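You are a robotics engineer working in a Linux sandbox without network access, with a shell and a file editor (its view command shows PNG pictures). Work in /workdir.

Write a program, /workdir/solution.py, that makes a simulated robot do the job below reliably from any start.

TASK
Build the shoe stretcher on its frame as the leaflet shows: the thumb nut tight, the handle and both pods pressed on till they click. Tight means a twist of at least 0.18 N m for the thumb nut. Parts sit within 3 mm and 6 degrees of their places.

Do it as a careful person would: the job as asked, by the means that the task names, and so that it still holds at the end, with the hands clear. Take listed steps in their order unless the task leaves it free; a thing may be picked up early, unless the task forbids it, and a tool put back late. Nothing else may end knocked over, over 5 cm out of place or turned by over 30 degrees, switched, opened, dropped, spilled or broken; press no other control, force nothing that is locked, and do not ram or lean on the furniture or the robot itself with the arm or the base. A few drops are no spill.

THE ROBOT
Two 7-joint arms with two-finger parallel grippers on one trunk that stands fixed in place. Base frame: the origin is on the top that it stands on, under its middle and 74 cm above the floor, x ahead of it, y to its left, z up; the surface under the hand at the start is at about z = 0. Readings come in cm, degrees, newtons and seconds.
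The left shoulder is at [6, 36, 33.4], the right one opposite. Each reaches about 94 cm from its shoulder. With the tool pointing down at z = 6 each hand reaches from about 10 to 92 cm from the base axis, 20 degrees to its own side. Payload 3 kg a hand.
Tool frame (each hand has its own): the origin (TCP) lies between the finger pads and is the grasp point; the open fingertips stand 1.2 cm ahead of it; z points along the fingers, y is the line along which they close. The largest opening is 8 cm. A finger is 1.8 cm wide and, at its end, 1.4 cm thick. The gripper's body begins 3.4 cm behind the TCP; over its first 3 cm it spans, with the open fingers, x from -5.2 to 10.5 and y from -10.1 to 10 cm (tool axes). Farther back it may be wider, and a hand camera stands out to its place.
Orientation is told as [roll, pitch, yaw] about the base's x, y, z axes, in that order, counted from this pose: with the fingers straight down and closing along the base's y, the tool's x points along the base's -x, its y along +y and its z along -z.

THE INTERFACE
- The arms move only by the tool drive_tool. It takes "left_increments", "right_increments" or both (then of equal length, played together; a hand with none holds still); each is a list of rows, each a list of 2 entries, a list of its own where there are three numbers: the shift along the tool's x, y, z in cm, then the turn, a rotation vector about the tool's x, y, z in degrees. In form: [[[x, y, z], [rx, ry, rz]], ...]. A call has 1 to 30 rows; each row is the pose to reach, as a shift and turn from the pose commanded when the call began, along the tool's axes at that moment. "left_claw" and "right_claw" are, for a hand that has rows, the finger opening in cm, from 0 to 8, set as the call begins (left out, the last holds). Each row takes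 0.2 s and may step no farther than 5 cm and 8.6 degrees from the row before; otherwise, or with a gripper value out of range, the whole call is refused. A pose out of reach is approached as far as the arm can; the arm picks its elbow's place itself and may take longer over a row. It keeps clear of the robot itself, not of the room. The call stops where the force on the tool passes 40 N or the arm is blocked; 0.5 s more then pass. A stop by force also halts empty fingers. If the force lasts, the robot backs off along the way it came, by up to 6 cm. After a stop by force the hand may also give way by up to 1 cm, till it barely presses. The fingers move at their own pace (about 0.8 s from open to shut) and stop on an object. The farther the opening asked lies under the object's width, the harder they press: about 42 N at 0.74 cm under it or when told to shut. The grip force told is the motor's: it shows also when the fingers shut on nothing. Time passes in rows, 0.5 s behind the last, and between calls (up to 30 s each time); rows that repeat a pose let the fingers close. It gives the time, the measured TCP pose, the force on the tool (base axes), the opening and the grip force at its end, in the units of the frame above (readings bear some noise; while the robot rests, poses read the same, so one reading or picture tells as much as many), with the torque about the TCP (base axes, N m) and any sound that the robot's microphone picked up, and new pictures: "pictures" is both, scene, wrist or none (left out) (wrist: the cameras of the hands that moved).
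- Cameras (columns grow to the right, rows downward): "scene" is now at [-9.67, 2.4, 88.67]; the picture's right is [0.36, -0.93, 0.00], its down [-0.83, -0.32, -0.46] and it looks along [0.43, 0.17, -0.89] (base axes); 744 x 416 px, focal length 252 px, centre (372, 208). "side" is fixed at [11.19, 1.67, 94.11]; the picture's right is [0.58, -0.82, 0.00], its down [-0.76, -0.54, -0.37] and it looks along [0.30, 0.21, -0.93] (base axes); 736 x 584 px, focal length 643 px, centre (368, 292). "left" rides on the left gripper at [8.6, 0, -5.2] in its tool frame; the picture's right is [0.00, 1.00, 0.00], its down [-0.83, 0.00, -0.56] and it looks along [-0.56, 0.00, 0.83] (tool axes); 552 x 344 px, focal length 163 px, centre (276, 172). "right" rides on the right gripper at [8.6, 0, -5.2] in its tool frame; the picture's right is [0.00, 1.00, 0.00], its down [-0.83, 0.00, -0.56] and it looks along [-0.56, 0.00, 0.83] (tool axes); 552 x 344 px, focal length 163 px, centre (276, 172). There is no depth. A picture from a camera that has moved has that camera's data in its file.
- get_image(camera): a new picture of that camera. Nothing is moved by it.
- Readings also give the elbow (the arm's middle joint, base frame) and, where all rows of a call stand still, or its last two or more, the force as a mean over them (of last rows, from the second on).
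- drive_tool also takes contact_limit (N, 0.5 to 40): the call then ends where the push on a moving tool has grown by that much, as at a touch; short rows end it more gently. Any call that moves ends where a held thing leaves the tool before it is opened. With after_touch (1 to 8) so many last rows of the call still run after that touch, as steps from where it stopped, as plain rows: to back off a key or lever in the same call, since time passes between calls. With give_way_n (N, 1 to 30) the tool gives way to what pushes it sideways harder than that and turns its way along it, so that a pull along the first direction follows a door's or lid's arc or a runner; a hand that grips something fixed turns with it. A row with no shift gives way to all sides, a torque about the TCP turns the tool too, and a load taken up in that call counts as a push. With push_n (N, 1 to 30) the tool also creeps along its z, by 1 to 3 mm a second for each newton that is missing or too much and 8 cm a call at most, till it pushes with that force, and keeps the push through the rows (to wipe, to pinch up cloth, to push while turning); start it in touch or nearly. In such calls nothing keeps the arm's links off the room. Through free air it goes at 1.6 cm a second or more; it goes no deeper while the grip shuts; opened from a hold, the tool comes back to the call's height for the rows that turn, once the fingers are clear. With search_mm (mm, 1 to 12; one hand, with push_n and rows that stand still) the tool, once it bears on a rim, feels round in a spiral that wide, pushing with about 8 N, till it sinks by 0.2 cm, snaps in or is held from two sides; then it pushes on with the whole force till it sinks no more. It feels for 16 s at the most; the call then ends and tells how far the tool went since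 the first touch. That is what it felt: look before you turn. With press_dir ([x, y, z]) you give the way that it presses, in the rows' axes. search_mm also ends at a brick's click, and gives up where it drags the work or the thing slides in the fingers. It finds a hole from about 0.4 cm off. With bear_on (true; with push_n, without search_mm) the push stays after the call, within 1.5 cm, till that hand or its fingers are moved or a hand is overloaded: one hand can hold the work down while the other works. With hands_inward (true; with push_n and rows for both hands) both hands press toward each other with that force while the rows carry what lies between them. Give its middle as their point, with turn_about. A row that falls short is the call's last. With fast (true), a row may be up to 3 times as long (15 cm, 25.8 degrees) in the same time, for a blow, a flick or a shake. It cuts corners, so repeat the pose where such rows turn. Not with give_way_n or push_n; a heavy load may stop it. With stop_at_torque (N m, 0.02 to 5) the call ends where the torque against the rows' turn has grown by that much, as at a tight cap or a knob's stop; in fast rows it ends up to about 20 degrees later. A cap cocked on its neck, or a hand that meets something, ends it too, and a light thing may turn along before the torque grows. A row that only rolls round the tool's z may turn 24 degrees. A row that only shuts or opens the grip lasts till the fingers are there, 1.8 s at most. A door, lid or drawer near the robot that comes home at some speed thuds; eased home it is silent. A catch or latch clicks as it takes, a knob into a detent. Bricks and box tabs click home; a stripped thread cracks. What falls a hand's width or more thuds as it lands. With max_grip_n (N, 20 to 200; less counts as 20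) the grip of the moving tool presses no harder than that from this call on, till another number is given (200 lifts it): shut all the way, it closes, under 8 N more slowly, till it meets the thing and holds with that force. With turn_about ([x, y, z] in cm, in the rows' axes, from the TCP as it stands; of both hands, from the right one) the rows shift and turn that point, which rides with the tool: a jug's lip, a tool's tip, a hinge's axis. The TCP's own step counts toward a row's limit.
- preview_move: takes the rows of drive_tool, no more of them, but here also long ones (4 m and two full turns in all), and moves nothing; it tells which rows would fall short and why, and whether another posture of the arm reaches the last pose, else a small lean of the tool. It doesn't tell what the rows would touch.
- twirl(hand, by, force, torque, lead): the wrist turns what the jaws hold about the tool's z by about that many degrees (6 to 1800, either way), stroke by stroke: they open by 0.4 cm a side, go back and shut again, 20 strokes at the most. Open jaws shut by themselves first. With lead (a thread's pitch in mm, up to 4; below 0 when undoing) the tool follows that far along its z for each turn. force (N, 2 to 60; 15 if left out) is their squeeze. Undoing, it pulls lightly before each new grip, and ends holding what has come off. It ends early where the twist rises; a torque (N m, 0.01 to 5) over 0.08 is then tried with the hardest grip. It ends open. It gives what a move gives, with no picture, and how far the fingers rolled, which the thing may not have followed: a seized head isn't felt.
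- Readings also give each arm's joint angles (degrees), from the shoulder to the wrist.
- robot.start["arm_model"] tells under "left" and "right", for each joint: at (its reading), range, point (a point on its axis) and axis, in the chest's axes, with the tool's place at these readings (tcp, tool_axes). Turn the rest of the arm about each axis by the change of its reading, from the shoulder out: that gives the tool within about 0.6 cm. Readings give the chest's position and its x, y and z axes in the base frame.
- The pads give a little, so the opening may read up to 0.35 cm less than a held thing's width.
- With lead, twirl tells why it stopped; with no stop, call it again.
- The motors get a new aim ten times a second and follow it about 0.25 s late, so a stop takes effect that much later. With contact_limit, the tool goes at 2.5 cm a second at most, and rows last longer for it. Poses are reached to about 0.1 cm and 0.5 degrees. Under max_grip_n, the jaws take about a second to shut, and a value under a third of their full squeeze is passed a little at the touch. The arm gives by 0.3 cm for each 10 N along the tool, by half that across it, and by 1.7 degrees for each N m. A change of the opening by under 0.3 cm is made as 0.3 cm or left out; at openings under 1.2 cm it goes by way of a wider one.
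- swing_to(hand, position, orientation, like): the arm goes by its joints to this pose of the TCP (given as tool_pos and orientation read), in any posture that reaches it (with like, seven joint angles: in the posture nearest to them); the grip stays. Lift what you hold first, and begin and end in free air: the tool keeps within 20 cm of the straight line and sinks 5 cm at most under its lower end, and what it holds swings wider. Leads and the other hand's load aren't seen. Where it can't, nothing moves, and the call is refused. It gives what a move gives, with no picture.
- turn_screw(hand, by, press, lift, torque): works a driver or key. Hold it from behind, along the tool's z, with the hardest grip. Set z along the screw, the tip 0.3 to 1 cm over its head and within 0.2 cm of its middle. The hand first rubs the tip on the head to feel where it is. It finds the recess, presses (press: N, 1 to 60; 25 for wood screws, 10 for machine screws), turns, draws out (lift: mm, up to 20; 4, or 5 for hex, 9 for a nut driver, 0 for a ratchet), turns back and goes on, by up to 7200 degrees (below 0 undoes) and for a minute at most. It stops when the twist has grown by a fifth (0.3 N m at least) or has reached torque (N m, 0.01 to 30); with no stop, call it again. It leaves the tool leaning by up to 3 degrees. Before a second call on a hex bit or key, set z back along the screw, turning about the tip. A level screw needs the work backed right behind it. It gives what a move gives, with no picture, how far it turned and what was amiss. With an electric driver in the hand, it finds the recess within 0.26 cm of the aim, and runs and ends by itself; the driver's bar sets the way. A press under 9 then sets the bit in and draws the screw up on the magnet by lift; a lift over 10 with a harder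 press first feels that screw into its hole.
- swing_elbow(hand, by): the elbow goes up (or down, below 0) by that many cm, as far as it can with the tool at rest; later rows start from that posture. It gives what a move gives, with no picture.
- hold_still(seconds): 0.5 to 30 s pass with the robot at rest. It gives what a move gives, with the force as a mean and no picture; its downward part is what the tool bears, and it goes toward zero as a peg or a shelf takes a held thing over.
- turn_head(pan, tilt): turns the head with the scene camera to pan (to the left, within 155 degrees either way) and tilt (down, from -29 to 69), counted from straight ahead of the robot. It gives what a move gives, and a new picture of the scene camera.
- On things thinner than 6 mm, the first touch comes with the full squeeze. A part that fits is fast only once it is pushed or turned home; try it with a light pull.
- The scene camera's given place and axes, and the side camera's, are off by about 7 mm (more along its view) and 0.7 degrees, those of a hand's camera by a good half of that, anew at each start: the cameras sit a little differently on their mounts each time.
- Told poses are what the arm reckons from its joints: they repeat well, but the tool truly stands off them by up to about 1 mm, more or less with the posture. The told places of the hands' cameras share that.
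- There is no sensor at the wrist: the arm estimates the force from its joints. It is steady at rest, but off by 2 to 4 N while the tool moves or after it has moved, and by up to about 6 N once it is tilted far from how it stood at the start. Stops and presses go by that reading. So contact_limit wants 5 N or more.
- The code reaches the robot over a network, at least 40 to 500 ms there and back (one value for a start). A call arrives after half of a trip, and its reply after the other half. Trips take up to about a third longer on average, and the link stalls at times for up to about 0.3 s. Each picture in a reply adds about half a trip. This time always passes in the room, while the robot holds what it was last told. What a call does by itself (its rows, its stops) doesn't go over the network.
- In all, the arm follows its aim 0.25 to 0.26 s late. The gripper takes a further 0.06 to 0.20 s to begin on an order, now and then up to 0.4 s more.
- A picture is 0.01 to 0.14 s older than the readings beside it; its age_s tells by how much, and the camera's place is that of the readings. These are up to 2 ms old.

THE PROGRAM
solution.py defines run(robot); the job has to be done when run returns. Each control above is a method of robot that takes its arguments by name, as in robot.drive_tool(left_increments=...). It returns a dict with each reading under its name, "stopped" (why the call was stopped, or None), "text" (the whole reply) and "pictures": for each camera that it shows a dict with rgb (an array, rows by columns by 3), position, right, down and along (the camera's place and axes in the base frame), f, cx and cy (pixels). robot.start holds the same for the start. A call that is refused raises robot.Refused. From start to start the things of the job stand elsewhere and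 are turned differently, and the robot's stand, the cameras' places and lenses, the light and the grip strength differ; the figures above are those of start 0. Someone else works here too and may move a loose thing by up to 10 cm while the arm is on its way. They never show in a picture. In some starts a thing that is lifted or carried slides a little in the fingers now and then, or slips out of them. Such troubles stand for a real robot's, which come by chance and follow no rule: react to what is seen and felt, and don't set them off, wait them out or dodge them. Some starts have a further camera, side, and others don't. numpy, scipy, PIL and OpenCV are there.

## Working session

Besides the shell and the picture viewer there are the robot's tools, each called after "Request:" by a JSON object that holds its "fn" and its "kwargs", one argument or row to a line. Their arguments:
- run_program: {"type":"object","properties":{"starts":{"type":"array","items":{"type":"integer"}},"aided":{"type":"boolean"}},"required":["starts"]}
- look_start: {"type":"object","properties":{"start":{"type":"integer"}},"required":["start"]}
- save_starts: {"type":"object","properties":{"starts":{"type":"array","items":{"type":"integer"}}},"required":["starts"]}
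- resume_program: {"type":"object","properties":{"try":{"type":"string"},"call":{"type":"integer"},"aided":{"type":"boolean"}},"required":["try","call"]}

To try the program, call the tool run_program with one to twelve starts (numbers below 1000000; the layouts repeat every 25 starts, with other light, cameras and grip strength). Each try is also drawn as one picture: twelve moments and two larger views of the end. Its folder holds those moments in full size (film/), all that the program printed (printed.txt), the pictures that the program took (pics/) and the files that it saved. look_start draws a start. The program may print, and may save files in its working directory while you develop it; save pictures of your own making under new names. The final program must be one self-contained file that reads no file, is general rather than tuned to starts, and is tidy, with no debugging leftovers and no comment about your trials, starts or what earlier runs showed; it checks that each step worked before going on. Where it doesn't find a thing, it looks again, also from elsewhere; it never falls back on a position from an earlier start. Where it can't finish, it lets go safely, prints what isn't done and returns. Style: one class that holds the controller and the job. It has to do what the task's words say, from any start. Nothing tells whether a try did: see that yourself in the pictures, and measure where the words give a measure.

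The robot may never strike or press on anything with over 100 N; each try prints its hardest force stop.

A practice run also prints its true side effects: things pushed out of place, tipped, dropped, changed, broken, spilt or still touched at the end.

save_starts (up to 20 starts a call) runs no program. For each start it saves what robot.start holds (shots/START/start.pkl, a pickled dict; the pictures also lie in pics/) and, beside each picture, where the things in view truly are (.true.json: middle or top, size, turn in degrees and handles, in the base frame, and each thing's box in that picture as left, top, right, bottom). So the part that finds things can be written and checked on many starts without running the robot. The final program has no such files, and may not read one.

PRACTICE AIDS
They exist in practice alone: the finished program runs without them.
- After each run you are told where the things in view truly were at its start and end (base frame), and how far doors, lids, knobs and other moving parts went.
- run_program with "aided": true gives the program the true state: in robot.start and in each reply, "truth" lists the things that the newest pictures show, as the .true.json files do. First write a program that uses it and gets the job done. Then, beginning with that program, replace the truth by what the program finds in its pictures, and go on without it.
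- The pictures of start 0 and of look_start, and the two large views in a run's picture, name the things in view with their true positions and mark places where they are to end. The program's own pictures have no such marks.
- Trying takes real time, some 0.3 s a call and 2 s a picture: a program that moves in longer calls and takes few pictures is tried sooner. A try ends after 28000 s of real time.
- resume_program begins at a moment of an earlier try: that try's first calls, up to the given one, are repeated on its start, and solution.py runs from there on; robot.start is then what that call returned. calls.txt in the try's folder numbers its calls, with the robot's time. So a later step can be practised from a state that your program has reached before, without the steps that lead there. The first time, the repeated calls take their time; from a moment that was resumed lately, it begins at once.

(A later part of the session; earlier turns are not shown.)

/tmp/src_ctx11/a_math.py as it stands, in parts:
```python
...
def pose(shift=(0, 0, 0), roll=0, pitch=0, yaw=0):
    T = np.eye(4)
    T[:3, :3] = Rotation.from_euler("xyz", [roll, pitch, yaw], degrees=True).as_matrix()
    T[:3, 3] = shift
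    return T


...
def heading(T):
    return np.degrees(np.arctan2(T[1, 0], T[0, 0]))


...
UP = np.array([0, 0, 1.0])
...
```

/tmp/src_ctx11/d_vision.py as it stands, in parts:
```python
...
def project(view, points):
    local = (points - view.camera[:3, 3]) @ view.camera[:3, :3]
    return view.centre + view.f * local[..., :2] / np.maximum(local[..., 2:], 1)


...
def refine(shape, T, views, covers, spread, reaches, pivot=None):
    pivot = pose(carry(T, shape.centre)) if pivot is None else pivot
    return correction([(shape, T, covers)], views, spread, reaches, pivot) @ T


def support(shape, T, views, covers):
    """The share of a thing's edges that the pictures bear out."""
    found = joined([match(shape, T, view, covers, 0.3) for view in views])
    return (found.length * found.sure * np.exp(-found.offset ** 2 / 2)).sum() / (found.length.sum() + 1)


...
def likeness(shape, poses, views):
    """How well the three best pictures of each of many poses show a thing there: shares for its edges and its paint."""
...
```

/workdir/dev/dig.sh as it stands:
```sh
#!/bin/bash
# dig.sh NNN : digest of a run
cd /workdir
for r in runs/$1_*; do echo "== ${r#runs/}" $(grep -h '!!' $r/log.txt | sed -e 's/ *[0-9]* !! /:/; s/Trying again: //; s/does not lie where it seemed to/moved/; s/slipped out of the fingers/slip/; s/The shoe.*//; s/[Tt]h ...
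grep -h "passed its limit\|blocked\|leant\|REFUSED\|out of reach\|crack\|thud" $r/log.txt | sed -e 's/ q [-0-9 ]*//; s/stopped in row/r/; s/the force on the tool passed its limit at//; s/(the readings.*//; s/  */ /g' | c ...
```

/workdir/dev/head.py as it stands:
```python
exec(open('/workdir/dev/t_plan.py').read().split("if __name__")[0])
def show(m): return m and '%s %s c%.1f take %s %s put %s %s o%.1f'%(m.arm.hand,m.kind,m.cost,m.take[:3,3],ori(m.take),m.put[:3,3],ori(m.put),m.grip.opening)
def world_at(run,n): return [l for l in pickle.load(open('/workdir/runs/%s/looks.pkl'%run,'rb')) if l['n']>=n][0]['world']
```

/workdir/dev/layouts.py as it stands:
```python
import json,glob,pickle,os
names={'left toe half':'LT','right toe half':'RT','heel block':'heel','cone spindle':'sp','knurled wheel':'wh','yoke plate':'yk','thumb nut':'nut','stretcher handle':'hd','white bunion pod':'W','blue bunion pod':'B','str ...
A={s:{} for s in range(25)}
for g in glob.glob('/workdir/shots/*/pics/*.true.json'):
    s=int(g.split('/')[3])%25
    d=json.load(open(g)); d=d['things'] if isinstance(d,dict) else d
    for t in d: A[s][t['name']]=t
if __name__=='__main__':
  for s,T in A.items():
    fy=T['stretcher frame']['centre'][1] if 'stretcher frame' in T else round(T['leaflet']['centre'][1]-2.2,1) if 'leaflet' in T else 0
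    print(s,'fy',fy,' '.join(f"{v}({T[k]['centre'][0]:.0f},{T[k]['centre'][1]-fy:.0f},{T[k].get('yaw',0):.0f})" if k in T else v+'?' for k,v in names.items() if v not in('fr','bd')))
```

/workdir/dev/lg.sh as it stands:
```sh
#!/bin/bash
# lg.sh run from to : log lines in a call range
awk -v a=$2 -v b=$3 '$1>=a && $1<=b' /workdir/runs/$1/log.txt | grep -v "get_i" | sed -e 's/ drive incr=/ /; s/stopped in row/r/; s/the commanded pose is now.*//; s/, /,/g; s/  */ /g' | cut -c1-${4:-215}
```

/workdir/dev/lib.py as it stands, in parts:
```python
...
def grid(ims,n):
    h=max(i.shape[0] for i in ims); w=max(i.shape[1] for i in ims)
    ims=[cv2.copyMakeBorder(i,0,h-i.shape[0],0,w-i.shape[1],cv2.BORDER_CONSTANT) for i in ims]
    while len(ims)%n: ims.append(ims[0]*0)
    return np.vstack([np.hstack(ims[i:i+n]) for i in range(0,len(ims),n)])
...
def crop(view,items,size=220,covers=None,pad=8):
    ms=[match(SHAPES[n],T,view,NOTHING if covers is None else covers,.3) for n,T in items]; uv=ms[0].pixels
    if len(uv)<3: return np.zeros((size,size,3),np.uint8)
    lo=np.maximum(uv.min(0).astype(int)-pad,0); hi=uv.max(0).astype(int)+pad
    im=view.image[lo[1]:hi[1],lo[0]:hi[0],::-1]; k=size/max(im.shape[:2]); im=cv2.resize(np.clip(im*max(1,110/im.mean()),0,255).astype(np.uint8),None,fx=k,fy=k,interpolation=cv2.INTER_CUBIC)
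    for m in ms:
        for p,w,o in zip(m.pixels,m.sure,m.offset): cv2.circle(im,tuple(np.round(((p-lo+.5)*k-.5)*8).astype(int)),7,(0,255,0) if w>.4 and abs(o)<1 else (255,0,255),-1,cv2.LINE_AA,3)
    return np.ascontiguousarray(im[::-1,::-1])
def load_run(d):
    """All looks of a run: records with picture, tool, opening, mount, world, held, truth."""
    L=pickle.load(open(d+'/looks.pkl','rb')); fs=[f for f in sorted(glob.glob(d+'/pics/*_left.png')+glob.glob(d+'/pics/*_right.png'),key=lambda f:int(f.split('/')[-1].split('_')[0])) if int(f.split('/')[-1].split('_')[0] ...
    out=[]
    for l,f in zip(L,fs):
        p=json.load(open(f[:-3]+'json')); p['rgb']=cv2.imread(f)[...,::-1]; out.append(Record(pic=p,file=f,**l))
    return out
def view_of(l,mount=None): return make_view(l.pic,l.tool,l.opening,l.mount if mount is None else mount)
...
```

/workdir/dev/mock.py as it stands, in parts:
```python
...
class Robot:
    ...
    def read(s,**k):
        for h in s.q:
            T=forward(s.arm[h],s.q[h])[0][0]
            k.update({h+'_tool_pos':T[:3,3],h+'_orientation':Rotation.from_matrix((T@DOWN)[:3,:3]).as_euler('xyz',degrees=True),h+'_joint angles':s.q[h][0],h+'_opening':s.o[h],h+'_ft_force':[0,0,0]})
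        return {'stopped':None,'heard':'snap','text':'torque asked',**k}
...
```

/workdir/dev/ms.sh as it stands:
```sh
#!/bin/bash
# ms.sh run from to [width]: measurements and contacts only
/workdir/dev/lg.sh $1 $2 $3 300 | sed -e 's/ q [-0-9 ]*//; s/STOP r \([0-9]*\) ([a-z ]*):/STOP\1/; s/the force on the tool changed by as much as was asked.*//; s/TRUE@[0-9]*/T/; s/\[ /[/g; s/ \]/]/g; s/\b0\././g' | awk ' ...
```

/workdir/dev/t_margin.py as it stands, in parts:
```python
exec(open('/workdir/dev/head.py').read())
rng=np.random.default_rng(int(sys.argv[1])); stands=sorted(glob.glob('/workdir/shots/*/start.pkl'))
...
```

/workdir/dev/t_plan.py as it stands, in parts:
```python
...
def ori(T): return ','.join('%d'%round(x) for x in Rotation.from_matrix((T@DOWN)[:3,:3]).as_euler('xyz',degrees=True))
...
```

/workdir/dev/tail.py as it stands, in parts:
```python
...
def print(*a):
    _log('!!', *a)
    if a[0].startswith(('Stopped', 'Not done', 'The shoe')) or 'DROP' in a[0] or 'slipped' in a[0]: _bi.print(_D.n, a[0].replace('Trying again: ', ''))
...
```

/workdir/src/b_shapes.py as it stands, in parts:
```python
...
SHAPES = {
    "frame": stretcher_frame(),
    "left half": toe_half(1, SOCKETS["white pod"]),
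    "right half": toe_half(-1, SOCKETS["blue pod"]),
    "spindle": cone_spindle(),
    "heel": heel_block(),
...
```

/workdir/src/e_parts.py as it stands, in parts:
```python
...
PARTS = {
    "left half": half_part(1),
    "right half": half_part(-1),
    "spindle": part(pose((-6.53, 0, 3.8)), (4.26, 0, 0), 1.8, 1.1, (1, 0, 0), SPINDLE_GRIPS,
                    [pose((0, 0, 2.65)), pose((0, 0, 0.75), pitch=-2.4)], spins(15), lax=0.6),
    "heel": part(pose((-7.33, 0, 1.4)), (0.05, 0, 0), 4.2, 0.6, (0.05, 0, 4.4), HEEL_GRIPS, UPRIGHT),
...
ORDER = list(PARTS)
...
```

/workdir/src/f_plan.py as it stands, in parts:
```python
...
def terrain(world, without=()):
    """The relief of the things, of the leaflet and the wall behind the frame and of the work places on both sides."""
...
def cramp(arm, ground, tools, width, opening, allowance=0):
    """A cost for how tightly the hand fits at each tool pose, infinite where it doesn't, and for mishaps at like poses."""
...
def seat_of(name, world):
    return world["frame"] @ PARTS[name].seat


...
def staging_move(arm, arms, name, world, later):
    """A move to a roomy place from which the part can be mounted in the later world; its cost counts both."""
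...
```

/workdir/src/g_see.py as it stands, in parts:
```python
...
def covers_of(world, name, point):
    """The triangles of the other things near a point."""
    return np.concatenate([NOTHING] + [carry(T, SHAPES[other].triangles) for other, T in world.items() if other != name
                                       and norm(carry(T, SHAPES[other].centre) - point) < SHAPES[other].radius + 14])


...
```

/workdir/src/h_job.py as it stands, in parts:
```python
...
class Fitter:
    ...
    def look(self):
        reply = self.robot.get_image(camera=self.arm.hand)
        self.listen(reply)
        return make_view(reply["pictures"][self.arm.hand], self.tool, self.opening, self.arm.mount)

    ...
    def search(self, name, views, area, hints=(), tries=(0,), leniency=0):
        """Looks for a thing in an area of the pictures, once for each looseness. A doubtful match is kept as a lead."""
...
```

```bash
cd /workdir; dev/dig.sh 041; grep "blue pod\|!!" runs/041_start617/log.txt | cut -c1-190 | head -60
```

```text
== 041_start609 240:white pod moved. 282:white pod would not go home. 297:white pod slip. 318:white pod would not go home. 359:white pod would not go home. 409:white pod slip. 479: cpu 448 | tw 7.86 TQ 100:4
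== 041_start611 266: cpu 180 | tw 7.86 TQ 176:6
== 041_start612 67:right half slip. 308: cpu 225 | tw 7.8 TQ 11:2
== 041_start613 186:nut slip. 348: cpu 509 | tw 7.83 TQ 11:2
== 041_start614 40:white pod did not come between fingers. 149:heel moved. 173:heel slip. 185:heel slip. 197:heel slip. 209:heel slip. 409: cpu 457 | tw 7.78 TQ 74:3
== 041_start615 130:heel moved. 272:white pod moved. 379: cpu 405 | tw 7.88 TQ 11:2
== 041_start616 46:left half slip. 84:right half slip. 297:white pod moved. 369: cpu 326 | tw 7.83 TQ 2:2
== 041_start617 76:right half moved. 299:there is no way to take blue pod. 303:there is no way to take blue pod. 307:there is no way to take blue pod. 312:there is no way to take blue pod. 316:there is no way to take blue pod. 320:there is no way to take blue pod. 324:there is no way to take blue pod. 328:there is no way to take blue pod. 332:there is no way to take blue pod. 337:there is no way to take blue pod. 341:there is no way to take blue pod. 345:there is no way to take blue pod. 349:there is no way to take blue pod. 353:there is no way to take blue pod. 357:there is no way to take blue pod. 357:Stopped: blue pod could not be mounted. 358:Not done: blue pod. cpu 924 | tw 7.82 TQ 21:2
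== 041_start618 284: cpu 214 | tw 7.99 TQ 249:4
== 041_start619 300: cpu 397 | tw 7.91 TQ 169:4
== 041_start620 271:blue pod slip. 304: cpu 283 | tw 7.85 TQ 61:2
301 805 . L drive incr=15 push=30 pres=[-0.0, 0.0, 1.0] > [34.32, 21.33, 6.4] [-0.1, 0.0, -120.2] F [-0.4, 1.2, 5.1] o 0.02STOP r 3 (left hand): 44 N 
== 041_start621 68:right half moved. 146:yoke slip. 179:no way to a pose was found. 352:blue pod slip. 390: cpu 312 | tw 7.74 TQ 384:5
 37    77 SEE blue pod 2.27 [31.41  9.23  0.8 ] hd -60 up [-0.  0.  1.] 13 
 37    77 PLAN blue pod right stage c18.2 take [31.33  9.37  1.57] 0,-15,0 put [19.58  9.14  1.57] 0,-15,-60 w3.1 n53 103.7s
 37    77 PLAN blue pod None 128.8s
 76   171 !! The right half does not lie where it seemed to.
282   717 PLAN blue pod right shove c27.5 take [30.21  5.87  1.57] 0,30,180 put [30.21  9.87  1.57] 0,30,180 w0.0 n12 28.1s
289   761 SEE blue pod 2.12 [31.39  9.25  0.8 ] hd -62 up [-0.  0.  1.] 1 
289   761 SEE blue pod 2.13 [31.39  9.25  0.8 ] hd -62 up [-0. -0.  1.] 1 
299   780 SEE blue pod 2.04 [31.92 11.44  0.8 ] hd -101 up [-0. -0.  1.] 2 
299   780 PLAN blue pod None 22.4s
299   780 !! Trying again: there is no way to take the blue pod.
303   811 SEE blue pod 2.09 [31.9  11.43  0.8 ] hd -102 up [-0.  0.  1.] 2 
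303   811 PLAN blue pod None 19.0s
303   811 !! Trying again: there is no way to take the blue pod.
307   838 SEE blue pod 2.19 [31.9  11.45  0.8 ] hd -105 up [-0. -0.  1.] 2 
307   838 PLAN blue pod None 23.7s
307   838 !! Trying again: there is no way to take the blue pod.
312   877 SEE blue pod 2.30 [31.92 11.46  0.8 ] hd -101 up [-0. -0.  1.] 2 
312   877 PLAN blue pod None 25.9s
312   877 !! Trying again: there is no way to take the blue pod.
316   912 SEE blue pod 2.25 [31.91 11.43  0.8 ] hd -102 up [ 0. -0.  1.] 2 
316   912 PLAN blue pod None 18.6s
316   912 !! Trying again: there is no way to take the blue pod.
320   938 SEE blue pod 2.06 [31.94 11.45  0.8 ] hd -101 up [-0. -0.  1.] 2 
320   938 PLAN blue pod None 22.5s
320   938 !! Trying again: there is no way to take the blue pod.
324   968 SEE blue pod 1.96 [31.93 11.46  0.8 ] hd -102 up [-0. -0.  1.] 2 
324   968 PLAN blue pod None 22.1s
324   968 !! Trying again: there is no way to take the blue pod.
328   998 SEE blue pod 2.09 [31.9  11.45  0.8 ] hd -101 up [-0. -0.  1.] 2 
328   998 PLAN blue pod None 24.7s
328   998 !! Trying again: there is no way to take the blue pod.
332  1031 SEE blue pod 2.19 [31.92 11.46  0.8 ] hd -100 up [-0. -0.  1.] 2 
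332  1031 PLAN blue pod None 25.0s
332  1031 !! Trying again: there is no way to take the blue pod.
337  1071 SEE blue pod 2.29 [31.94 11.45  0.8 ] hd -101 up [-0.  0.  1.] 2 
337  1071 PLAN blue pod None 20.2s
337  1071 !! Trying again: there is no way to take the blue pod.
341  1099 SEE blue pod 2.24 [31.9  11.45  0.8 ] hd -103 up [0. 0. 1.] 2 
341  1099 PLAN blue pod None 16.6s
341  1099 !! Trying again: there is no way to take the blue pod.
345  1124 SEE blue pod 2.00 [31.93 11.45  0.8 ] hd -103 up [0. 0. 1.] 2 
345  1124 PLAN blue pod None 16.5s
345  1124 !! Trying again: there is no way to take the blue pod.
349  1149 SEE blue pod 2.03 [31.89 11.45  0.8 ] hd -99 up [-0. -0.  1.] 2 
349  1149 PLAN blue pod None 18.4s
349  1149 !! Trying again: there is no way to take the blue pod.
353  1174 SEE blue pod 2.07 [31.88 11.44  0.8 ] hd -101 up [-0.  0.  1.] 2 
353  1174 PLAN blue pod None 24.8s
353  1174 !! Trying again: there is no way to take the blue pod.
357  1208 SEE blue pod 2.17 [31.89 11.44  0.8 ] hd -102 up [-0.  0.  1.] 2 
357  1208 PLAN blue pod None 21.6s
357  1208 !! Trying again: there is no way to take the blue pod.
357  1208 !! Stopped: the blue pod could not be mounted.
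358  1235 !! Not done: blue pod.
```

```bash
cd /workdir; export OMP_NUM_THREADS=1; cat dev/t_plan.py | head -30; python dev/v_look.py 041_start617 289,299 1.2
```

```text
exec(open('/workdir/dev/lib.py').read())
from layouts import A
S=pickle.load(open('/workdir/shots/0/start.pkl','rb')); arms=[arm_of(S,h) for h in ('left','right')]
def layout(s):
    W={TN[k]:true_pose(TN[k],t) for k,t in A[s].items() if k in TN}
    if 'frame' not in W: W['frame']=pose((36.5,(lambda y:y if y>0 else y+55)(A[s]['leaflet']['centre'][1]-2.2),0),yaw=-90)
    W['rest']=at_height(W['spindle'],0); W['board']=at_height(W['yoke'],0); W['wheel']=W['board']@pose((-6.4,0,3.4))
    return W
def desc(m): return '%.1f'%m.cost+(' [%s > %s n%d]'%(ori(m.take),ori(m.put),len(m.path)) if V else '')
def ori(T): return ','.join('%d'%round(x) for x in Rotation.from_matrix((T@DOWN)[:3,:3]).as_euler('xyz',degrees=True))
if __name__=='__main__':
  V=len(sys.argv)>2
  for s in eval(sys.argv[1]):
    W=layout(s); o=[]; t=time.time()
    for n in ('heel','nut','white pod','blue pod'):
        m=early_move(arms,n,W)
        if m: W[n]=m.end; o.append(n[:2]+' EARLY '+desc(m))
    for n in PARTS:
        m=next_move(arms,n,W)
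        if m and not m.mounting: W[n]=m.end; o.append(n[:2]+' ST '+desc(m)); m=next_move(arms,n,W)
        else: o.append(n[:2]+' '+(desc(m) if m else 'XXX'))
        W[n]=seat_of(n,W)
    print(s,'|'.join(o),'%.0fs'%(time.time()-t),flush=True)Traceback (most recent call last):
  File "/workdir/dev/v_look.py", line 13, in <module>
    L=load_run('/workdir/runs/'+sys.argv[1]); ns=eval('[%s]'%sys.argv[2]); k=int(sys.argv[3]) if len(sys.argv)>3 else 3
                                                                             ~~~^^^^^^^^^^^^^
ValueError: invalid literal for int() with base 10: '1.2'
```

View /workdir/pics/look.png

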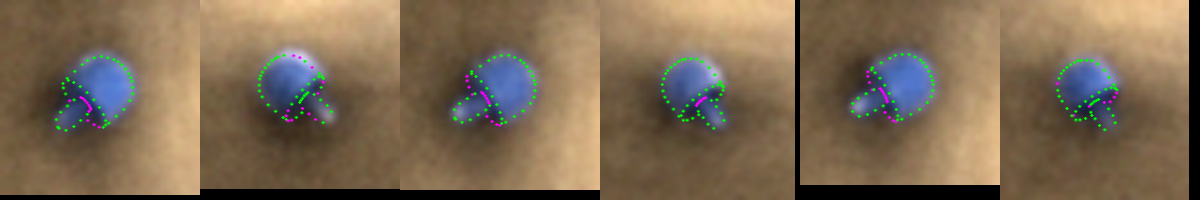

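```bash
cd /workdir; export OMP_NUM_THREADS=1; python - <<'EOF'
exec(open('/workdir/dev/lib.py').read())
L=load_run('/workdir/runs/041_start617')
ims=[l.pic['rgb'][:290,:,::-1] for l in L if l.n in (289,297,299)]+[L[2].pic['rgb'][:290,:,::-1]]
print([l.n for l in L][:16],[l.n for l in L if 280<l.n<305])
cv2.imwrite('/workdir/pics/look.png',grid(ims,2))
EOF
cat > dev/t_617.py <<'EOF'
exec(open('/workdir/dev/head.py').read())
name='blue pod'
W=world_at('041_start617',38)
print({k:v[:3,3] for k,v in W.items()})
later={**W,**{o:seat_of(o,W) for o in ORDER[:ORDER.index(name)]}}
for arm in arms:
    g=terrain(W,[name]); c=[]
    for grip in PARTS[name].grips:
        takes=W[name]@PARTS[name].alike@grip.tool; k=cramp(arm,g,takes,grip.width,grip.opening)+grip.cost
        c+=[(round(k[i],1),ori(takes[i])) for i in np.flatnonzero(np.isfinite(k))]
    print(arm.hand,len(c),sorted(c)[:12])
    t=time.time(); m=staging_move(arm,arms,name,W,later); print(show(m),time.time()-t)
EOF
python dev/t_617.py
```

```text
[3, 5, 7, 9, 11, 13, 15, 17, 19, 21, 30, 33, 35, 37, 43, 52] [282, 289, 297, 299, 301, 303]
{'frame': array([36.47,  9.72,  0.  ]), 'spindle': array([27.01, 22.12,  2.65]), 'rest': array([26.78, 22.01,  0.  ]), 'wheel': array([49.13, 27.58,  3.41]), 'board': array([49.51, 21.24,  0.  ]), 'handle': array([24.79, 35.61,  2.58]), 'yoke': array([49.51, 21.24,  1.79]), 'left half': array([47.79, -4.18,  0.01]), 'right half': array([27.57,  1.39, -0.03]), 'heel': array([39.12, 33.6 ,  0.  ]), 'nut': array([54.06, 42.91,  0.71]), 'white pod': array([41.41, 26.89,  0.8 ]), 'blue pod': array([31.4 ,  9.24,  0.8 ])}
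left 2 [(np.float64(10.9), '-5,-6,1'), (np.float64(10.9), '5,6,-179')]
left stage c25.8 take [31.45  9.43  1.56] -5,-6,1 put [32.17 -9.36  1.57] 0,-15,0 o3.1 9.997895240783691
right 2 [(np.float64(10.9), '-5,-6,1'), (np.float64(10.9), '5,6,-179')]
right stage c19.9 take [31.45  9.43  1.56] -5,-6,1 put [19.33  9.89  1.57] 0,-15,-60 o3.1 10.19041109085083
```

View /workdir/pics/look.png

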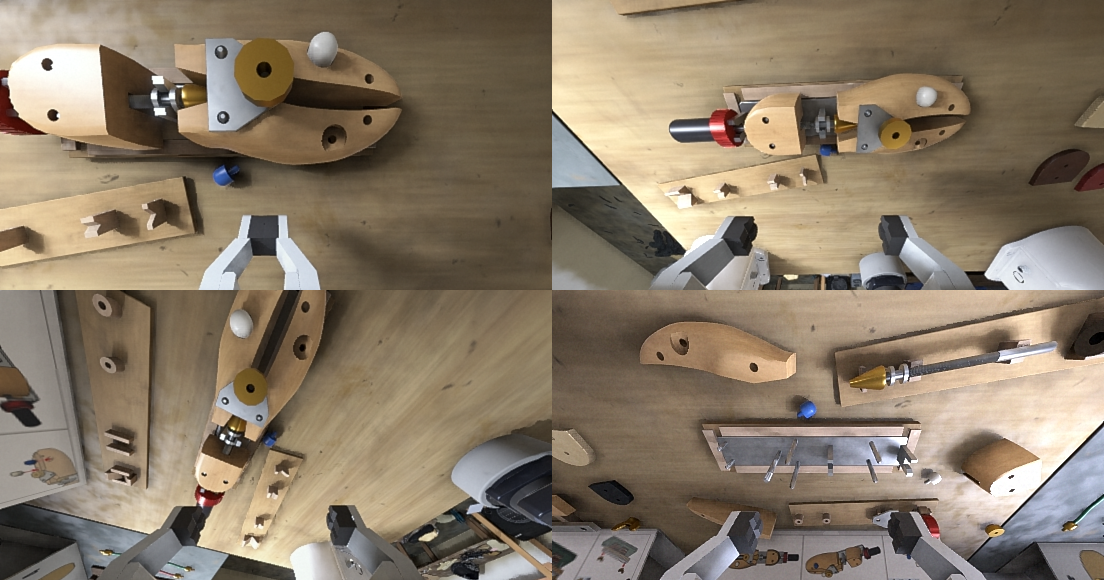

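```bash
cd /workdir; dev/ms.sh 041_start614 160 232 175 | grep -v "SEE" | head -48; cat dev/t_drop.py
```

```text
166 475 PLAN heel left mount c5.0 take [61.87 44.1 4.49] 0,-30,-41 put [36.48 20.88 5.89] 0,-30,-90 w7.3 n28 1.0s
170 491 . L 13 cont=10 > [61.87,44.17,4.57] [.2,-29.7,-41.4] F [-.1,-.5,-.3] o 7.28
171 493 . L 1 claw=.0 > [61.91,44.17,4.72] [.2,-29.7,-41.4] F [-2.5,-.9,3.4] o 4.96
173 496 . L 3 > [61.81,44.17,10.59] [.2,-29.9,-41.3] F [-2.1,-1.0,-3.9] o .0STOP3 the held thing left the tool; 
173 496 !! Trying again: the heel slipped out of the fingers.
178 504 PLAN heel left mount c7.9 take [61.74 44.22 4.39] 0,-15,-41 put [36.48 20.88 5.79] 0,-15,-90 w7.3 n27 3.5s
182 522 . L 13 cont=10 > [61.75,44.23,4.45] [.1,-14.7,-40.9] F [.4,1.2,.6] o 7.25
183 524 . L 1 claw=.0 > [61.8,44.19,4.59] [-.1,-14.5,-40.7] F [-.9,-.9,4.7] o 4.99
185 526 . L 3 > [61.71,44.23,10.42] [-.1,-14.6,-40.7] F [-.3,-2.0,-.9] o .0STOP3 the held thing left the tool; 
185 526 !! Trying again: the heel slipped out of the fingers.
190 534 PLAN heel left mount c10.1 take [61.77 44.26 4.49] 0,-30,-40 put [36.48 20.88 5.89] 0,-30,-90 w7.3 n28 3.5s
194 553 . L 13 cont=10 > [61.82,44.26,4.49] [.0,-29.9,-40.0] F [1.5,-1.3,-2.8] o 7.31
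195 555 . L 1 claw=.0 > [61.81,44.22,4.64] [.0,-30.0,-40.0] F [-.1,-2.8,2.5] o 5.02
197 558 . L 3 > [61.75,44.19,10.45] [-.1,-30.1,-39.8] F [1.9,-.7,-.9] o .0STOP3 the held thing left the tool; 
197 558 !! Trying again: the heel slipped out of the fingers.
202 566 PLAN heel left mount c13.0 take [61.61 44.24 4.39] 0,-15,-41 put [36.48 20.88 5.79] 0,-15,-90 w7.3 n26 48.6s
206 606 . L 13 cont=10 > [61.59,44.18,4.34] [.1,-14.9,-41.0] F [-.8,-.1,-.7] o 7.28
207 609 . L 1 claw=.0 > [61.63,44.23,4.63] [.2,-15.0,-41.0] F [-2.9,-1.7,3.4] o 4.96
209 611 . L 3 > [61.58,44.2,10.4] [-.2,-14.8,-40.8] F [.4,-.3,-1.0] o .0STOP3 the held thing left the tool; 
209 611 !! Trying again: the heel slipped out of the fingers.
214 619 PLAN heel left mount c13.7 take [61.62 44.45 3.39] 0,-15,-40 put [36.48 20.88 4.79] 0,-15,-90 w7.5 n26 48.0s
218 660 . L 13 cont=10 > [61.62,44.46,3.38] [-.1,-15.1,-39.6] F [1.2,.0,-1.3] o 7.45
219 662 . L 1 claw=.0 > [61.62,44.46,3.39] [.0,-15.1,-39.6] F [1.2,.0,-1.2] o 5.39
223 668 MEAS heel s0.67 slid [.09 .09 -.09 -.41 .35 -1.86] miss [-.08 -.2 -5.11] [-.5 -.3 -1.8] fr [-.01 -.01 .04] c [36.55 22.16 8.74] 
225 671 MEAS heel s0.69 slid [.09 .09 -.09 -.39 .36 -1.79] miss [. -.03 -4.59] [-.1 . -.2] fr [.02 -.03 .01] c [36.49 21.99 8.2] 
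226 675 . L 8 cont=7 > [36.37,20.78,8.34] [.1,-15.1,-91.4] F [.4,3.8,.1] o 5.39
227 675 MEAS heel s0.68 slid [.07 .09 -.06 -.33 2.14 -1.67] miss [. -.12 -3.59] [-2. . -.1] fr [-.02 -.01 .04] c [36.45 22.03 7.23] 
228 680 . L 15 cont=9 > [36.4,20.79,4.79] [.1,-15.4,-91.4] F [4.3,2.3,1.9] o 5.39
229 680 MEAS heel s0.65 slid [.09 .09 -.07 -.31 .63 -1.72] miss [.03 -.08 -.02] [-.2 -.1 -.3] fr [.03 -.05 .03] c [36.48 22.02 3.65] 
232 686 SEAT heel s0.71 off [-.01 .01 .] [.3 -.4 -.4] 
232 686 PLAN yoke left mount c7.1 take [47.84 28.02 2.6] 0,0,-11 put [36.52 11.65 7.25] 0,0,0 w4.7 n18 6.3s
"""Monte Carlo: parts dropped along their way; is there a plan?"""
exec(open('/workdir/dev/t_plan.py').read().split("if __name__")[0])
def cases(k,rng,count):
    W=layout(k); use=arms if norm(W['frame'][:2,3]-arms[1].base)<75 else arms[:1]
    for n in ORDER:
        a,b=W[n][:3,3],seat_of(n,W)[:3,3]; g=terrain(W,[n]); made=0; sh=SHAPES[n]
        rolls=n in ('wheel','handle','white pod','blue pod','nut','spindle')
        for _ in range(300):
            if made==count: break
            p=a+(b-a)*rng.uniform(0,1)+rng.normal(size=3)*(3 if rolls else 1.3)
            st=PARTS[n].stances[-1]
            if FALLEN[n].poses and rng.uniform()<{'wheel':.5,'nut':.5}.get(n,.2): st=FALLEN[n].poses[rng.integers(len(FALLEN[n].poses)) if 'half' not in n else rng.integers(1,3)]
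            yaw=rng.uniform(0,360) if n not in ('yoke','spindle',*HALVES) else heading(W[n])+rng.normal()*20
            T=pose((*p[:2],0),yaw=yaw)@st
            if headroom(g,T[None],sh.cloud,0)[0]>-.1 and p[0]>5: made+=1; yield use,n,{**W,n:T}
        W[n]=seat_of(n,W)
def chain(use,n,W):
    o=''
    for _ in range(7):
        m=next_move(use,n,W)
        if not m: return False,o
        o+=m.kind[:2]+'%.0f '%m.cost
        if m.kind=='mount': return True,o
        E=m.end
        if m.kind=='right':
            st=min([PARTS[n].stances[-1],*FALLEN[n].poses[:1]],key=lambda s:lean_from(n,E,s)[0]); E=at_height(levelled(E,lean_from(n,E,st)[1],UP),st[2,3])
        W={**W,n:E}
    return False,o+'loop'
if __name__=='__main__':
  bad=[]; tot=Counter()
  for k in eval(sys.argv[1]):
    for use,n,W in cases(k,np.random.default_rng(k),int(sys.argv[2])):
        if len(sys.argv)>4 and not any(x in n for x in sys.argv[4].split(',')): continue
        t=time.time(); ok,o=chain(use,n,W); tot[n]+=1
        if not ok:
            bad.append((k,n,W)); print(k,n,carry(inv(W['frame']),carry(W[n],SHAPES[n].centre)).round(1),'hd %.0f'%heading(W[n]),'top' if toppled(n,W[n]) else '',o,flush=True)
  print(dict(tot),len(bad)); pickle.dump(bad,open('/tmp/drop%s.pk'%sys.argv[3],'wb'))
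```

```bash
cd /workdir; dev/ms.sh 041_start609 236 440 165 | grep "PLAN\|!!\|SEAT\|push\|heard\|SEE" | head -70
```

```text
240 624 SEE white pod 1.94 [12.89 .25 .8] hd -127 up [-. . 1.] 1 
240 624 SEE white pod 1.94 [12.88 .22 .8] hd -135 up [. -. 1.] 1 
240 624 !! The white pod does not lie where it seemed to.
240 624 PLAN white pod left mount c4.5 take [13.59 1.17 1.55] 0,-16,-127 put [39.23 1.65 5.52] 0,74,-70 w2.8 n32 2.7s
242 632 SEE white pod 2.06 [12.96 .31 .8] hd -124 up [. . 1.] 1 
242 632 SEE white pod 2.11 [12.93 .32 .8] hd -134 up [-. . 1.] 1 
255 663 . L 15 push=10 pres=[-1.0,.0,.3] sear=4 > [40.1,1.38,6.23] [-2.8,74.5,-72.9] F [5.2,.4,4.7] o 1.47{'the left tool went since the first touch': '[.87,-.35,-.1
263 686 . L 15 push=10 pres=[-1.0,.0,.3] sear=4 > [39.45,1.37,5.78] [-.5,74.6,-70.3] F [1.9,-2.7,7.0] o 1.47{'the left tool went since the first touch': '[-.01,-.25,
267 690 SEAT white pod s0.71 off [-. -. -.01] [.1 -.1 .] 
270 701 . L 15 push=30 pres=[-.0,-.0,1.0] > [39.25,2.43,6.82] [.7,-.2,-59.9] F [-2.0,8.2,30.1] o .0
272 702 SEAT white pod s0.68 off [.04 .02 .85] [-.6 .8 -.] 
275 710 . L 15 push=30 pres=[-.0,.0,1.0] > [39.26,2.48,6.83] [.2,-.3,-59.8] F [-1.0,7.8,30.3] o .0
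277 711 SEAT white pod s0.75 off [.03 .02 .91] [-.4 .8 -.] 
280 720 . L 15 push=30 pres=[.0,-.0,1.0] > [39.29,2.47,6.83] [.5,-.4,-59.9] F [-1.3,7.7,28.7] o .0
282 720 SEAT white pod s0.70 off [.04 .02 .95] [-.5 .9 .] 
282 720 !! Trying again: the white pod would not go home.
285 724 SEAT white pod s0.58 off [.02 . 1.01] [-.1 .5 -.] 
287 727 SEAT white pod s0.43 off [. . -.01] [-. . -.] 
287 727 SEE white pod 2.01 [39.37 2.2 4.84] hd 177 up [-1. .04 -.01] 2 
287 727 PLAN white pod left mount c4.7 take [39.68 1.49 5.98] -9,75,-78 put [39.3 1.78 5.52] 0,74,-70 w2.8 n15 17.7s
289 753 SEE white pod 1.83 [39.56 1.74 5.12] hd -90 up [-.99 .05 -.12] 1 
289 753 SEE white pod 1.76 [39.57 1.81 5.07] hd -34 up [-1. .07 .02] 1 
297 767 !! Trying again: the white pod slipped out of the fingers.
300 771 SEAT white pod s0.66 off [-.02 .01 .64] [-.3 -.4 -.] 
302 774 SEAT white pod s0.63 off [-. -. .51] [.1 -. -.] 
302 774 SEE white pod 2.03 [39. 2.49 4.89] hd 33 up [-1. -.01 -.07] 2 
303 774 SEAT white pod s0.63 off [-. -. .51] [.1 -. -.] 
306 786 . L 15 push=30 pres=[.0,-.0,1.0] > [39.34,2.32,7.01] [.5,-.1,-119.8] F [-.9,5.6,30.7] o .0
308 787 SEAT white pod s0.67 off [. -.02 .39] [.5 .1 -.] 
311 796 . L 15 push=30 pres=[.0,-.0,1.0] > [39.28,2.42,6.98] [.6,.1,-120.2] F [-.4,5.3,28.1] o .0
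313 796 SEAT white pod s0.66 off [-. -.01 .41] [.4 . .] 
316 805 . L 15 push=30 pres=[-.0,.0,1.0] > [39.5,2.5,6.93] [.4,.4,-120.0] F [2.0,6.4,30.0] o .0
318 806 SEAT white pod s0.70 off [-. -.01 .31] [.3 . -.] 
318 806 !! Trying again: the white pod would not go home.
321 809 SEAT white pod s0.72 off [-. -. .49] [.1 -. -.] 
323 812 SEAT white pod s0.65 off [-. -. .48] [.1 -. -.] 
323 812 SEE white pod 2.09 [38.99 2.5 4.84] hd 166 up [-.98 -.17 .08] 2 
323 812 PLAN white pod right mount c12.6 take [39.33 1.71 5.92] -41,75,-119 put [39.31 1.78 5.52] 0,74,-70 w2.8 n17 50.8s
329 854 SEE white pod 1.86 [39.01 2.33 4.79] hd 167 up [-.98 -.17 .09] 1 
329 854 SEE white pod 1.90 [39.02 2.24 4.89] hd 169 up [-.98 -.17 .13] 1 
344 874 SEAT white pod s0.81 off [. . .1] [-.1 -. -.] 
347 885 . R 15 push=30 pres=[-.0,-.0,1.0] > [39.49,2.62,6.87] [.7,.3,-59.9] F [5.0,-7.6,30.4] o .0
349 886 SEAT white pod s0.58 off [-.01 -.01 .46] [.2 -.3 .] 
352 894 . R 15 push=30 pres=[-.0,.0,1.0] > [39.46,2.67,6.88] [.5,.3,-60.5] F [2.5,-5.5,29.0] o .0
354 895 SEAT white pod s0.49 off [-. -.01 .28] [.3 -.1 .] 
357 903 . R 15 push=30 pres=[-.0,-.0,1.0] > [39.4,2.67,6.85] [.4,-.1,-59.9] F [2.1,-7.3,30.0] o .0
359 904 SEAT white pod s0.59 off [-.01 -. .44] [.1 -.3 .] 
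359 904 !! Trying again: the white pod would not go home.
362 908 SEAT white pod s0.69 off [-. -. .42] [. -.1 .] 
365 918 SEAT white pod s0.69 off [. . .38] [-.1 . .] 
365 918 SEE white pod 1.97 [38.95 2.42 4.68] hd -103 up [-1. . -.03] 2 
365 918 PLAN white pod right mount c9.5 take [39.22 1.75 5.86] -3,73,-73 put [39.21 1.78 5.52] 0,74,-70 w2.8 n14 33.0s
369 960 SEE white pod 1.91 [39.04 2.2 5.02] hd -101 up [-1. -.07 -.] 1 
369 960 SEE white pod 1.90 [39.03 2.24 4.91] hd -74 up [-.99 -.02 -.13] 1 
383 985 . R 15 push=10 pres=[-1.0,.0,.3] sear=4 > [39.16,1.12,6.21] [1.3,74.2,-68.4] F [-3.7,1.2,-.2] o 1.41STOP15 it sank and bears again,or is held from two sides;
393 1000 . R 15 push=10 pres=[-1.0,-.0,.3] sear=4 > [39.47,1.56,6.24] [-.1,74.0,-70.1] F [-3.6,-2.2,2.4] o 1.41STOP15 it sank and bears again,or is held from two sid
401 1017 . R 15 push=10 pres=[-1.0,-.0,.3] sear=4 > [39.45,1.46,6.27] [-2.0,74.3,-70.5] F [-3.1,-.8,1.7] o 1.38STOP15 it sank and bears again,or is held from two sid
409 1036 . R 15 push=10 pres=[-1.0,.0,.3] sear=4 > [40.29,.7,6.11] [-1.3,74.4,-67.7] F [-1.4,-.1,.6] o .0STOP15 the held thing left the tool; 
409 1036 !! Trying again: the white pod slipped out of the fingers.
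412 1040 SEAT white pod s0.44 off [. -. .05] [. .1 .] 
415 1050 SEAT white pod s0.35 off [. . -.05] [-. .1 -.] 
415 1050 SEE white pod 2.28 [52.67 -5.01 .8] hd -32 up [-. . 1.] 2 
415 1050 PLAN white pod left stage c19.5 take [52.53 -4.92 1.57] 0,-15,-2 put [43.83 -11.11 1.57] 0,-15,-90 w3.1 n27 88.0s
421 1096 SEE white pod 2.20 [52.64 -4.77 .8] hd -37 up [. . 1.] 1 
421 1096 SEE white pod 2.19 [52.64 -4.77 .8] hd -37 up [. . 1.] 1 
432 1114 PLAN white pod left mount c10.3 take [44.33 -10.25 1.55] 0,-16,-120 put [39.21 1.78 5.52] 0,74,-70 w2.8 n31 33.5s
434 1146 SEE white pod 2.18 [43.73 -11.19 .8] hd -116 up [. . 1.] 1 
434 1146 SEE white pod 2.20 [43.73 -11.19 .8] hd -115 up [. -. 1.] 1 
```

```bash
cd /workdir; python3 - <<'EOF'
import glob,re,collections
C=collections.defaultdict(collections.Counter)
for f in sorted(glob.glob('/workdir/runs/03[3-9]*/log.txt')+glob.glob('/workdir/runs/04*/log.txt')):
    L=open(f).read().split('\n'); idx=[i for i,l in enumerate(L) if ' PLAN ' in l]+[len(L)]
    for i,j in zip(idx,idx[1:]):
        m=re.search(r'PLAN (.*?) (left|right) (mount|stage) c\S+ take \[(.*?)\] (\S+) put \[(.*?)\] (\S+) w(\S+)',L[i])
        if not m: continue
        seg='\n'.join(L[i:j])
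        if 'claw=0.0' not in seg or 'does not lie' in seg: continue
        out='slip' if 'slipped' in seg else 'nogrip' if 'did not come' in seg else 'turned' if 'turned in' in seg else 'other' if 'Trying again' in seg else 'ok'
        z=float(m.group(4).split()[2]); lean=abs(int(m.group(5).split(',')[1]))
        C[(m.group(1).replace('left ','').replace('right ','').replace('white ','').replace('blue ',''),m.group(8),'hi' if m.group(1)=='heel' and z>4 else '', 'lean%d'%(15*round(lean/15)) if m.group(1)in('heel',) or 'pod' in m.group(1) or m.group(1)=='nut' else '')][out]+=1
for k in sorted(C): print(k,dict(C[k]))
EOF
dev/ms.sh 041_start609 243 267 170 | grep "MEAS\|cont\|push\|claw"; python dev/v_look.py 041_start609 248,250,254,256,259,262,264,267,272 3
```

```text
('half', '5.0', '', '') {'ok': 10}
('half', '5.3', '', '') {'ok': 32, 'slip': 2}
('half', '5.5', '', '') {'ok': 163, 'other': 5, 'slip': 13, 'turned': 6}
('handle', '3.7', '', '') {'other': 6, 'ok': 92}
('handle', '5.8', '', '') {'ok': 60, 'other': 1}
('heel', '7.3', 'hi', 'lean0') {'slip': 1, 'ok': 9}
('heel', '7.3', 'hi', 'lean15') {'slip': 2}
('heel', '7.3', 'hi', 'lean30') {'slip': 2}
('heel', '7.5', '', 'lean0') {'ok': 76, 'slip': 3, 'other': 7}
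('heel', '7.5', '', 'lean15') {'other': 2, 'ok': 13, 'slip': 1}
('heel', '7.5', '', 'lean30') {'slip': 1, 'ok': 3}
('heel', '7.5', 'hi', 'lean0') {'ok': 8}
('nut', '3.4', '', 'lean15') {'ok': 10, 'slip': 1}
('nut', '3.4', '', 'lean30') {'ok': 4}
('nut', '3.6', '', 'lean0') {'ok': 92, 'slip': 4, 'other': 3}
('pod', '2.6', '', 'lean0') {'ok': 31}
('pod', '2.6', '', 'lean15') {'ok': 5}
('pod', '2.6', '', 'lean30') {'ok': 12}
('pod', '2.8', '', 'lean15') {'ok': 188, 'other': 12, 'nogrip': 1, 'slip': 5}
('pod', '2.8', '', 'lean75') {'slip': 2, 'other': 1}
('pod', '3.1', '', 'lean0') {'ok': 14}
('pod', '3.1', '', 'lean15') {'ok': 36, 'nogrip': 1}
('pod', '3.1', '', 'lean30') {'ok': 14}
('spindle', '2.3', '', '') {'ok': 11, 'other': 1}
('spindle', '2.5', '', '') {'other': 7, 'ok': 83, 'turned': 1}
('spindle', '2.9', '', '') {'ok': 21, 'slip': 1}
('wheel', '5.2', '', '') {'other': 5, 'ok': 92}
('yoke', '4.7', '', '') {'ok': 61, 'other': 1, 'slip': 4}
('yoke', '5.0', '', '') {'ok': 5}
('yoke', '5.7', '', '') {'slip': 2, 'ok': 5}
('yoke', '6.0', '', '') {'ok': 25, 'slip': 1}
244 639 . L 13 cont=10 > [13.68,1.11,1.64] [-.4,-16.1,-133.9] F [-.4,1.5,1.0] o 2.73
245 640 . L 1 claw=.0 > [13.68,1.12,1.64] [-.4,-16.1,-133.4] F [-.2,1.1,.8] o 1.47
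250 647 MEAS white pod s0.88 slid [.07 .06 -.03 .2 -.96 1.] miss [-.06 .21 -1.93] [1.4 -.9 .] fr [. .06 -.02] c [39.05 2.23 6.27] 
252 649 MEAS white pod s0.83 slid [.07 .05 -.04 .42 -1.15 1.17] miss [-.02 .05 -1.29] [1.6 -1. .] fr [.01 .04 -.03] c [39.03 2.38 5.61] 
253 651 . L 7 cont=7 > [39.2,1.73,6.36] [-.7,74.0,-71.0] F [1.6,-1.5,.3] o 1.47STOP5 
254 651 MEAS white pod s0.88 slid [.08 .04 -.05 .48 -1.42 1.19] miss [.02 .1 -.92] [1.9 -.9 -.] fr [. .1 -.01] c [38.97 2.39 5.27] 
255 663 . L 15 push=10 pres=[-1.0,.0,.3] sear=4 > [40.1,1.38,6.23] [-2.8,74.5,-72.9] F [5.2,.4,4.7] o 1.47{'the left tool went since the first touch': '[.87,-.35,-.15]'}
256 663 MEAS white pod s0.74 slid [.08 .03 .09 .7 .03 1.33] miss [-.65 .36 -.77] [.4 -2.4 -.] fr [.12 .19 .] c [39.79 2.19 5.13] 
258 664 MEAS white pod s0.80 slid [.06 .02 .08 .82 .42 1.42] miss [-.42 .49 -1.62] [.4 -2.8 -.] fr [.09 .18 .] c [39.54 2.06 5.98] 
260 666 MEAS white pod s0.59 slid [.06 .02 .06 .93 .48 1.48] miss [.05 .02 -1.27] [.3 -2.9 -.] fr [.1 .19 -.03] c [39.07 2.53 5.6] 
261 669 . L 7 cont=7 > [39.46,1.63,6.19] [-3.9,74.3,-74.0] F [1.9,-2.1,.1] o 1.47STOP7 
262 669 MEAS white pod s0.68 slid [.05 .02 .07 .88 1.05 1.43] miss [.01 .11 -.74] [-.2 -3.1 -.] fr [.11 .19 -.02] c [39.13 2.43 5.08] 
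263 686 . L 15 push=10 pres=[-1.0,.0,.3] sear=4 > [39.45,1.37,5.78] [-.5,74.6,-70.3] F [1.9,-2.7,7.0] o 1.47{'the left tool went since the first touch': '[-.01,-.25,-.4]'
264 686 MEAS white pod s0.52 slid [-.01 .02 .65 .92 -.97 1.47] miss [.1 -.08 -.09] [1.1 -1.6 -.] fr [.04 .18 -.01] c [38.95 2.64 4.44] Traceback (most recent call last):
  File "/workdir/dev/v_look.py", line 17, in <module>
    i=[i for i,l in enumerate(L) if l.n==n][0]; l=L[i]; w=dict(l.world)
      ~~~~~~~~~~~~~~~~~~~~~~~~~~~~~~~~~~~~~^^^
IndexError: list index out of range
```

```bash
cd /workdir; export OMP_NUM_THREADS=1; python - <<'EOF'
exec(open('/workdir/dev/lib.py').read())
L=load_run('/workdir/runs/041_start609'); ims=[]
for n in (250,252,254,256,260,262,264,267,272,285,287,300):
    i=[i for i,l in enumerate(L) if l.n==n][0]; l=L[i]; v=view_of(l); w=L[i+1].world
    p=project(v,seat_of('white pod',w)[:3,3]+UP*.5); x,y=p.astype(int); r=42
    im=cv2.copyMakeBorder(l.pic['rgb'][...,::-1],r,r,r,r,cv2.BORDER_CONSTANT)[y:y+2*r,x:x+2*r]
    im=cv2.resize(im,None,fx=3.6,fy=3.6,interpolation=cv2.INTER_CUBIC); cv2.putText(im,str(n),(5,20),0,.6,(0,255,0),2); ims.append(im)
cv2.imwrite('/workdir/pics/look.png',grid(ims,4))
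EOF
```

```text
(no output)
```

View /workdir/pics/look.png

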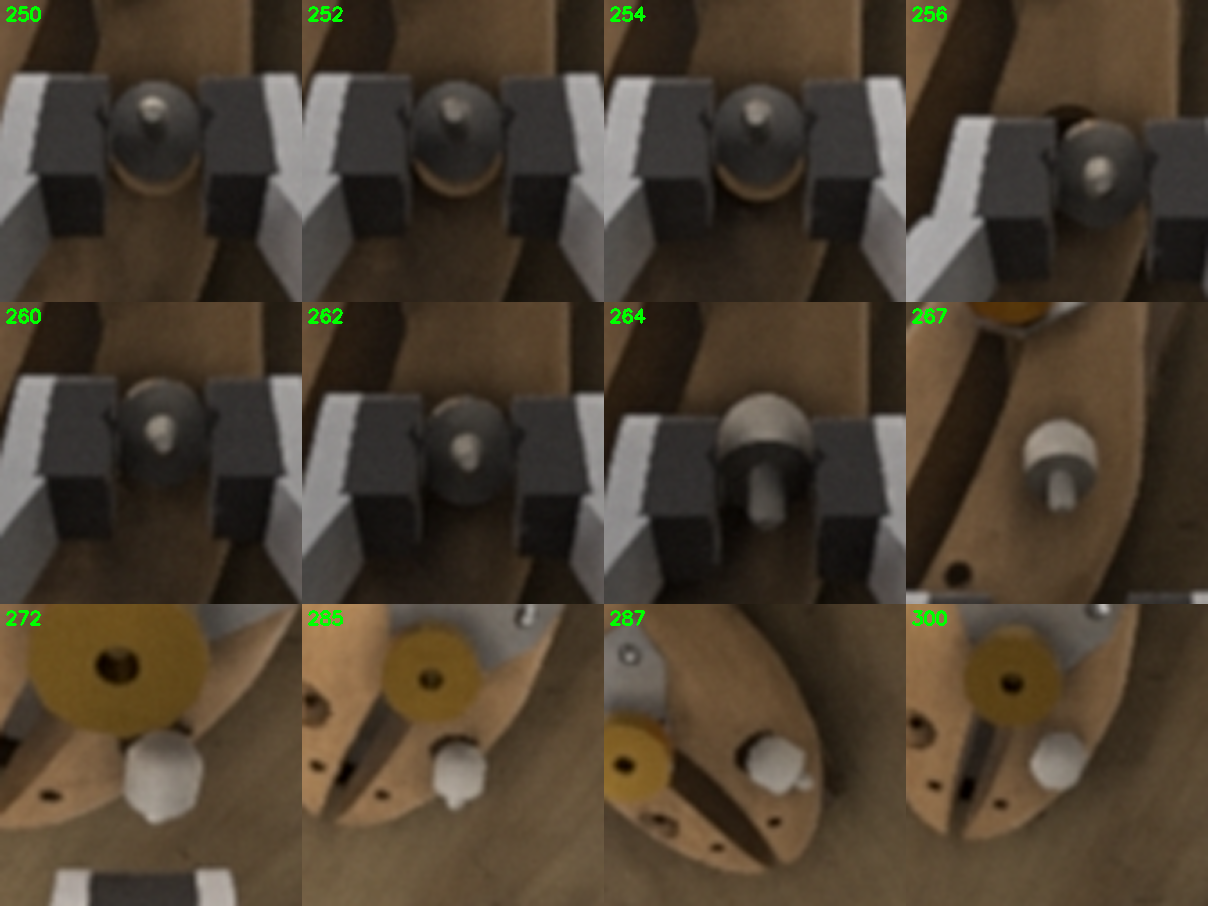

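```bash
cd /workdir; export OMP_NUM_THREADS=1; grep "SEE white\|PLAN white" runs/041_start609/log.txt | head -12 | cut -c1-150; python - <<'EOF'
exec(open('/workdir/dev/lib.py').read())
L=load_run('/workdir/runs/041_start609'); ims=[]; name='white pod'
for n in (240,242):
    i=[i for i,l in enumerate(L) if l.n==n][0]; l=L[i]; v=view_of(l); w=L[i+1].world
    for T in (w[name], pose((13.1,0.7,.8),yaw=57)):
        cov=covers_of(w,name,T[:3,3]); T=refine(SHAPES[name],T,[v],cov,(1,1,.03,.5,.5,20),(.5,.3,.2,.15))
        print(n,T[:3,3],heading(T),support(SHAPES[name],T,[v],cov),likeness(SHAPES[name],T[None],[v]))
        ims.append(crop(v,[(name,T)],280,pad=22))
cv2.imwrite('/workdir/pics/look.png',grid(ims,4))
EOF
```

```text
 35    70 SEE white pod 1.91 [12.76  0.41  0.8 ] hd -163 up [-0. -0.  1.] 13 
 35    70 PLAN white pod left mount c4.7 take [13.87  0.75  1.55] 0,-16,-163 put [39.28  1.77  5.52] 0,74,-70 w2.8 n37 3.0s
 35    70 PLAN white pod None 3.0s
231   604 PLAN white pod left mount c4.7 take [13.87  0.75  1.55] 0,-16,-163 put [39.23  1.65  5.52] 0,74,-70 w2.8 n36 2.4s
240   624 SEE white pod 1.94 [12.89  0.25  0.8 ] hd -127 up [-0.  0.  1.] 1 
240   624 SEE white pod 1.94 [12.88  0.22  0.8 ] hd -135 up [ 0. -0.  1.] 1 
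240   624 PLAN white pod left mount c4.5 take [13.59  1.17  1.55] 0,-16,-127 put [39.23  1.65  5.52] 0,74,-70 w2.8 n32 2.7s
242   632 SEE white pod 2.06 [12.96  0.31  0.8 ] hd -124 up [0. 0. 1.] 1 
242   632 SEE white pod 2.11 [12.93  0.32  0.8 ] hd -134 up [-0.  0.  1.] 1 
287   727 SEE white pod 2.01 [39.37  2.2   4.84] hd 177 up [-1.    0.04 -0.01] 2 
287   727 PLAN white pod left mount c4.7 take [39.68  1.49  5.98] -9,75,-78 put [39.3   1.78  5.52] 0,74,-70 w2.8 n15 17.7s
289   753 SEE white pod 1.83 [39.56  1.74  5.12] hd -90 up [-0.99  0.05 -0.12] 1 
240 [12.9   0.26  0.8 ] -127.96287354986238 0.712772547056379 (array([0.34]), array([0.89]))
240 [13.14  0.59  0.8 ] 58.26601556394746 0.7499088718074403 (array([0.27]), array([0.91]))
242 [12.94  0.32  0.8 ] -131.335885927418 0.7902738975731823 (array([0.41]), array([0.86]))
242 [13.18  0.68  0.8 ] 57.27816379736043 0.810823211692632 (array([0.43]), array([0.91]))
```

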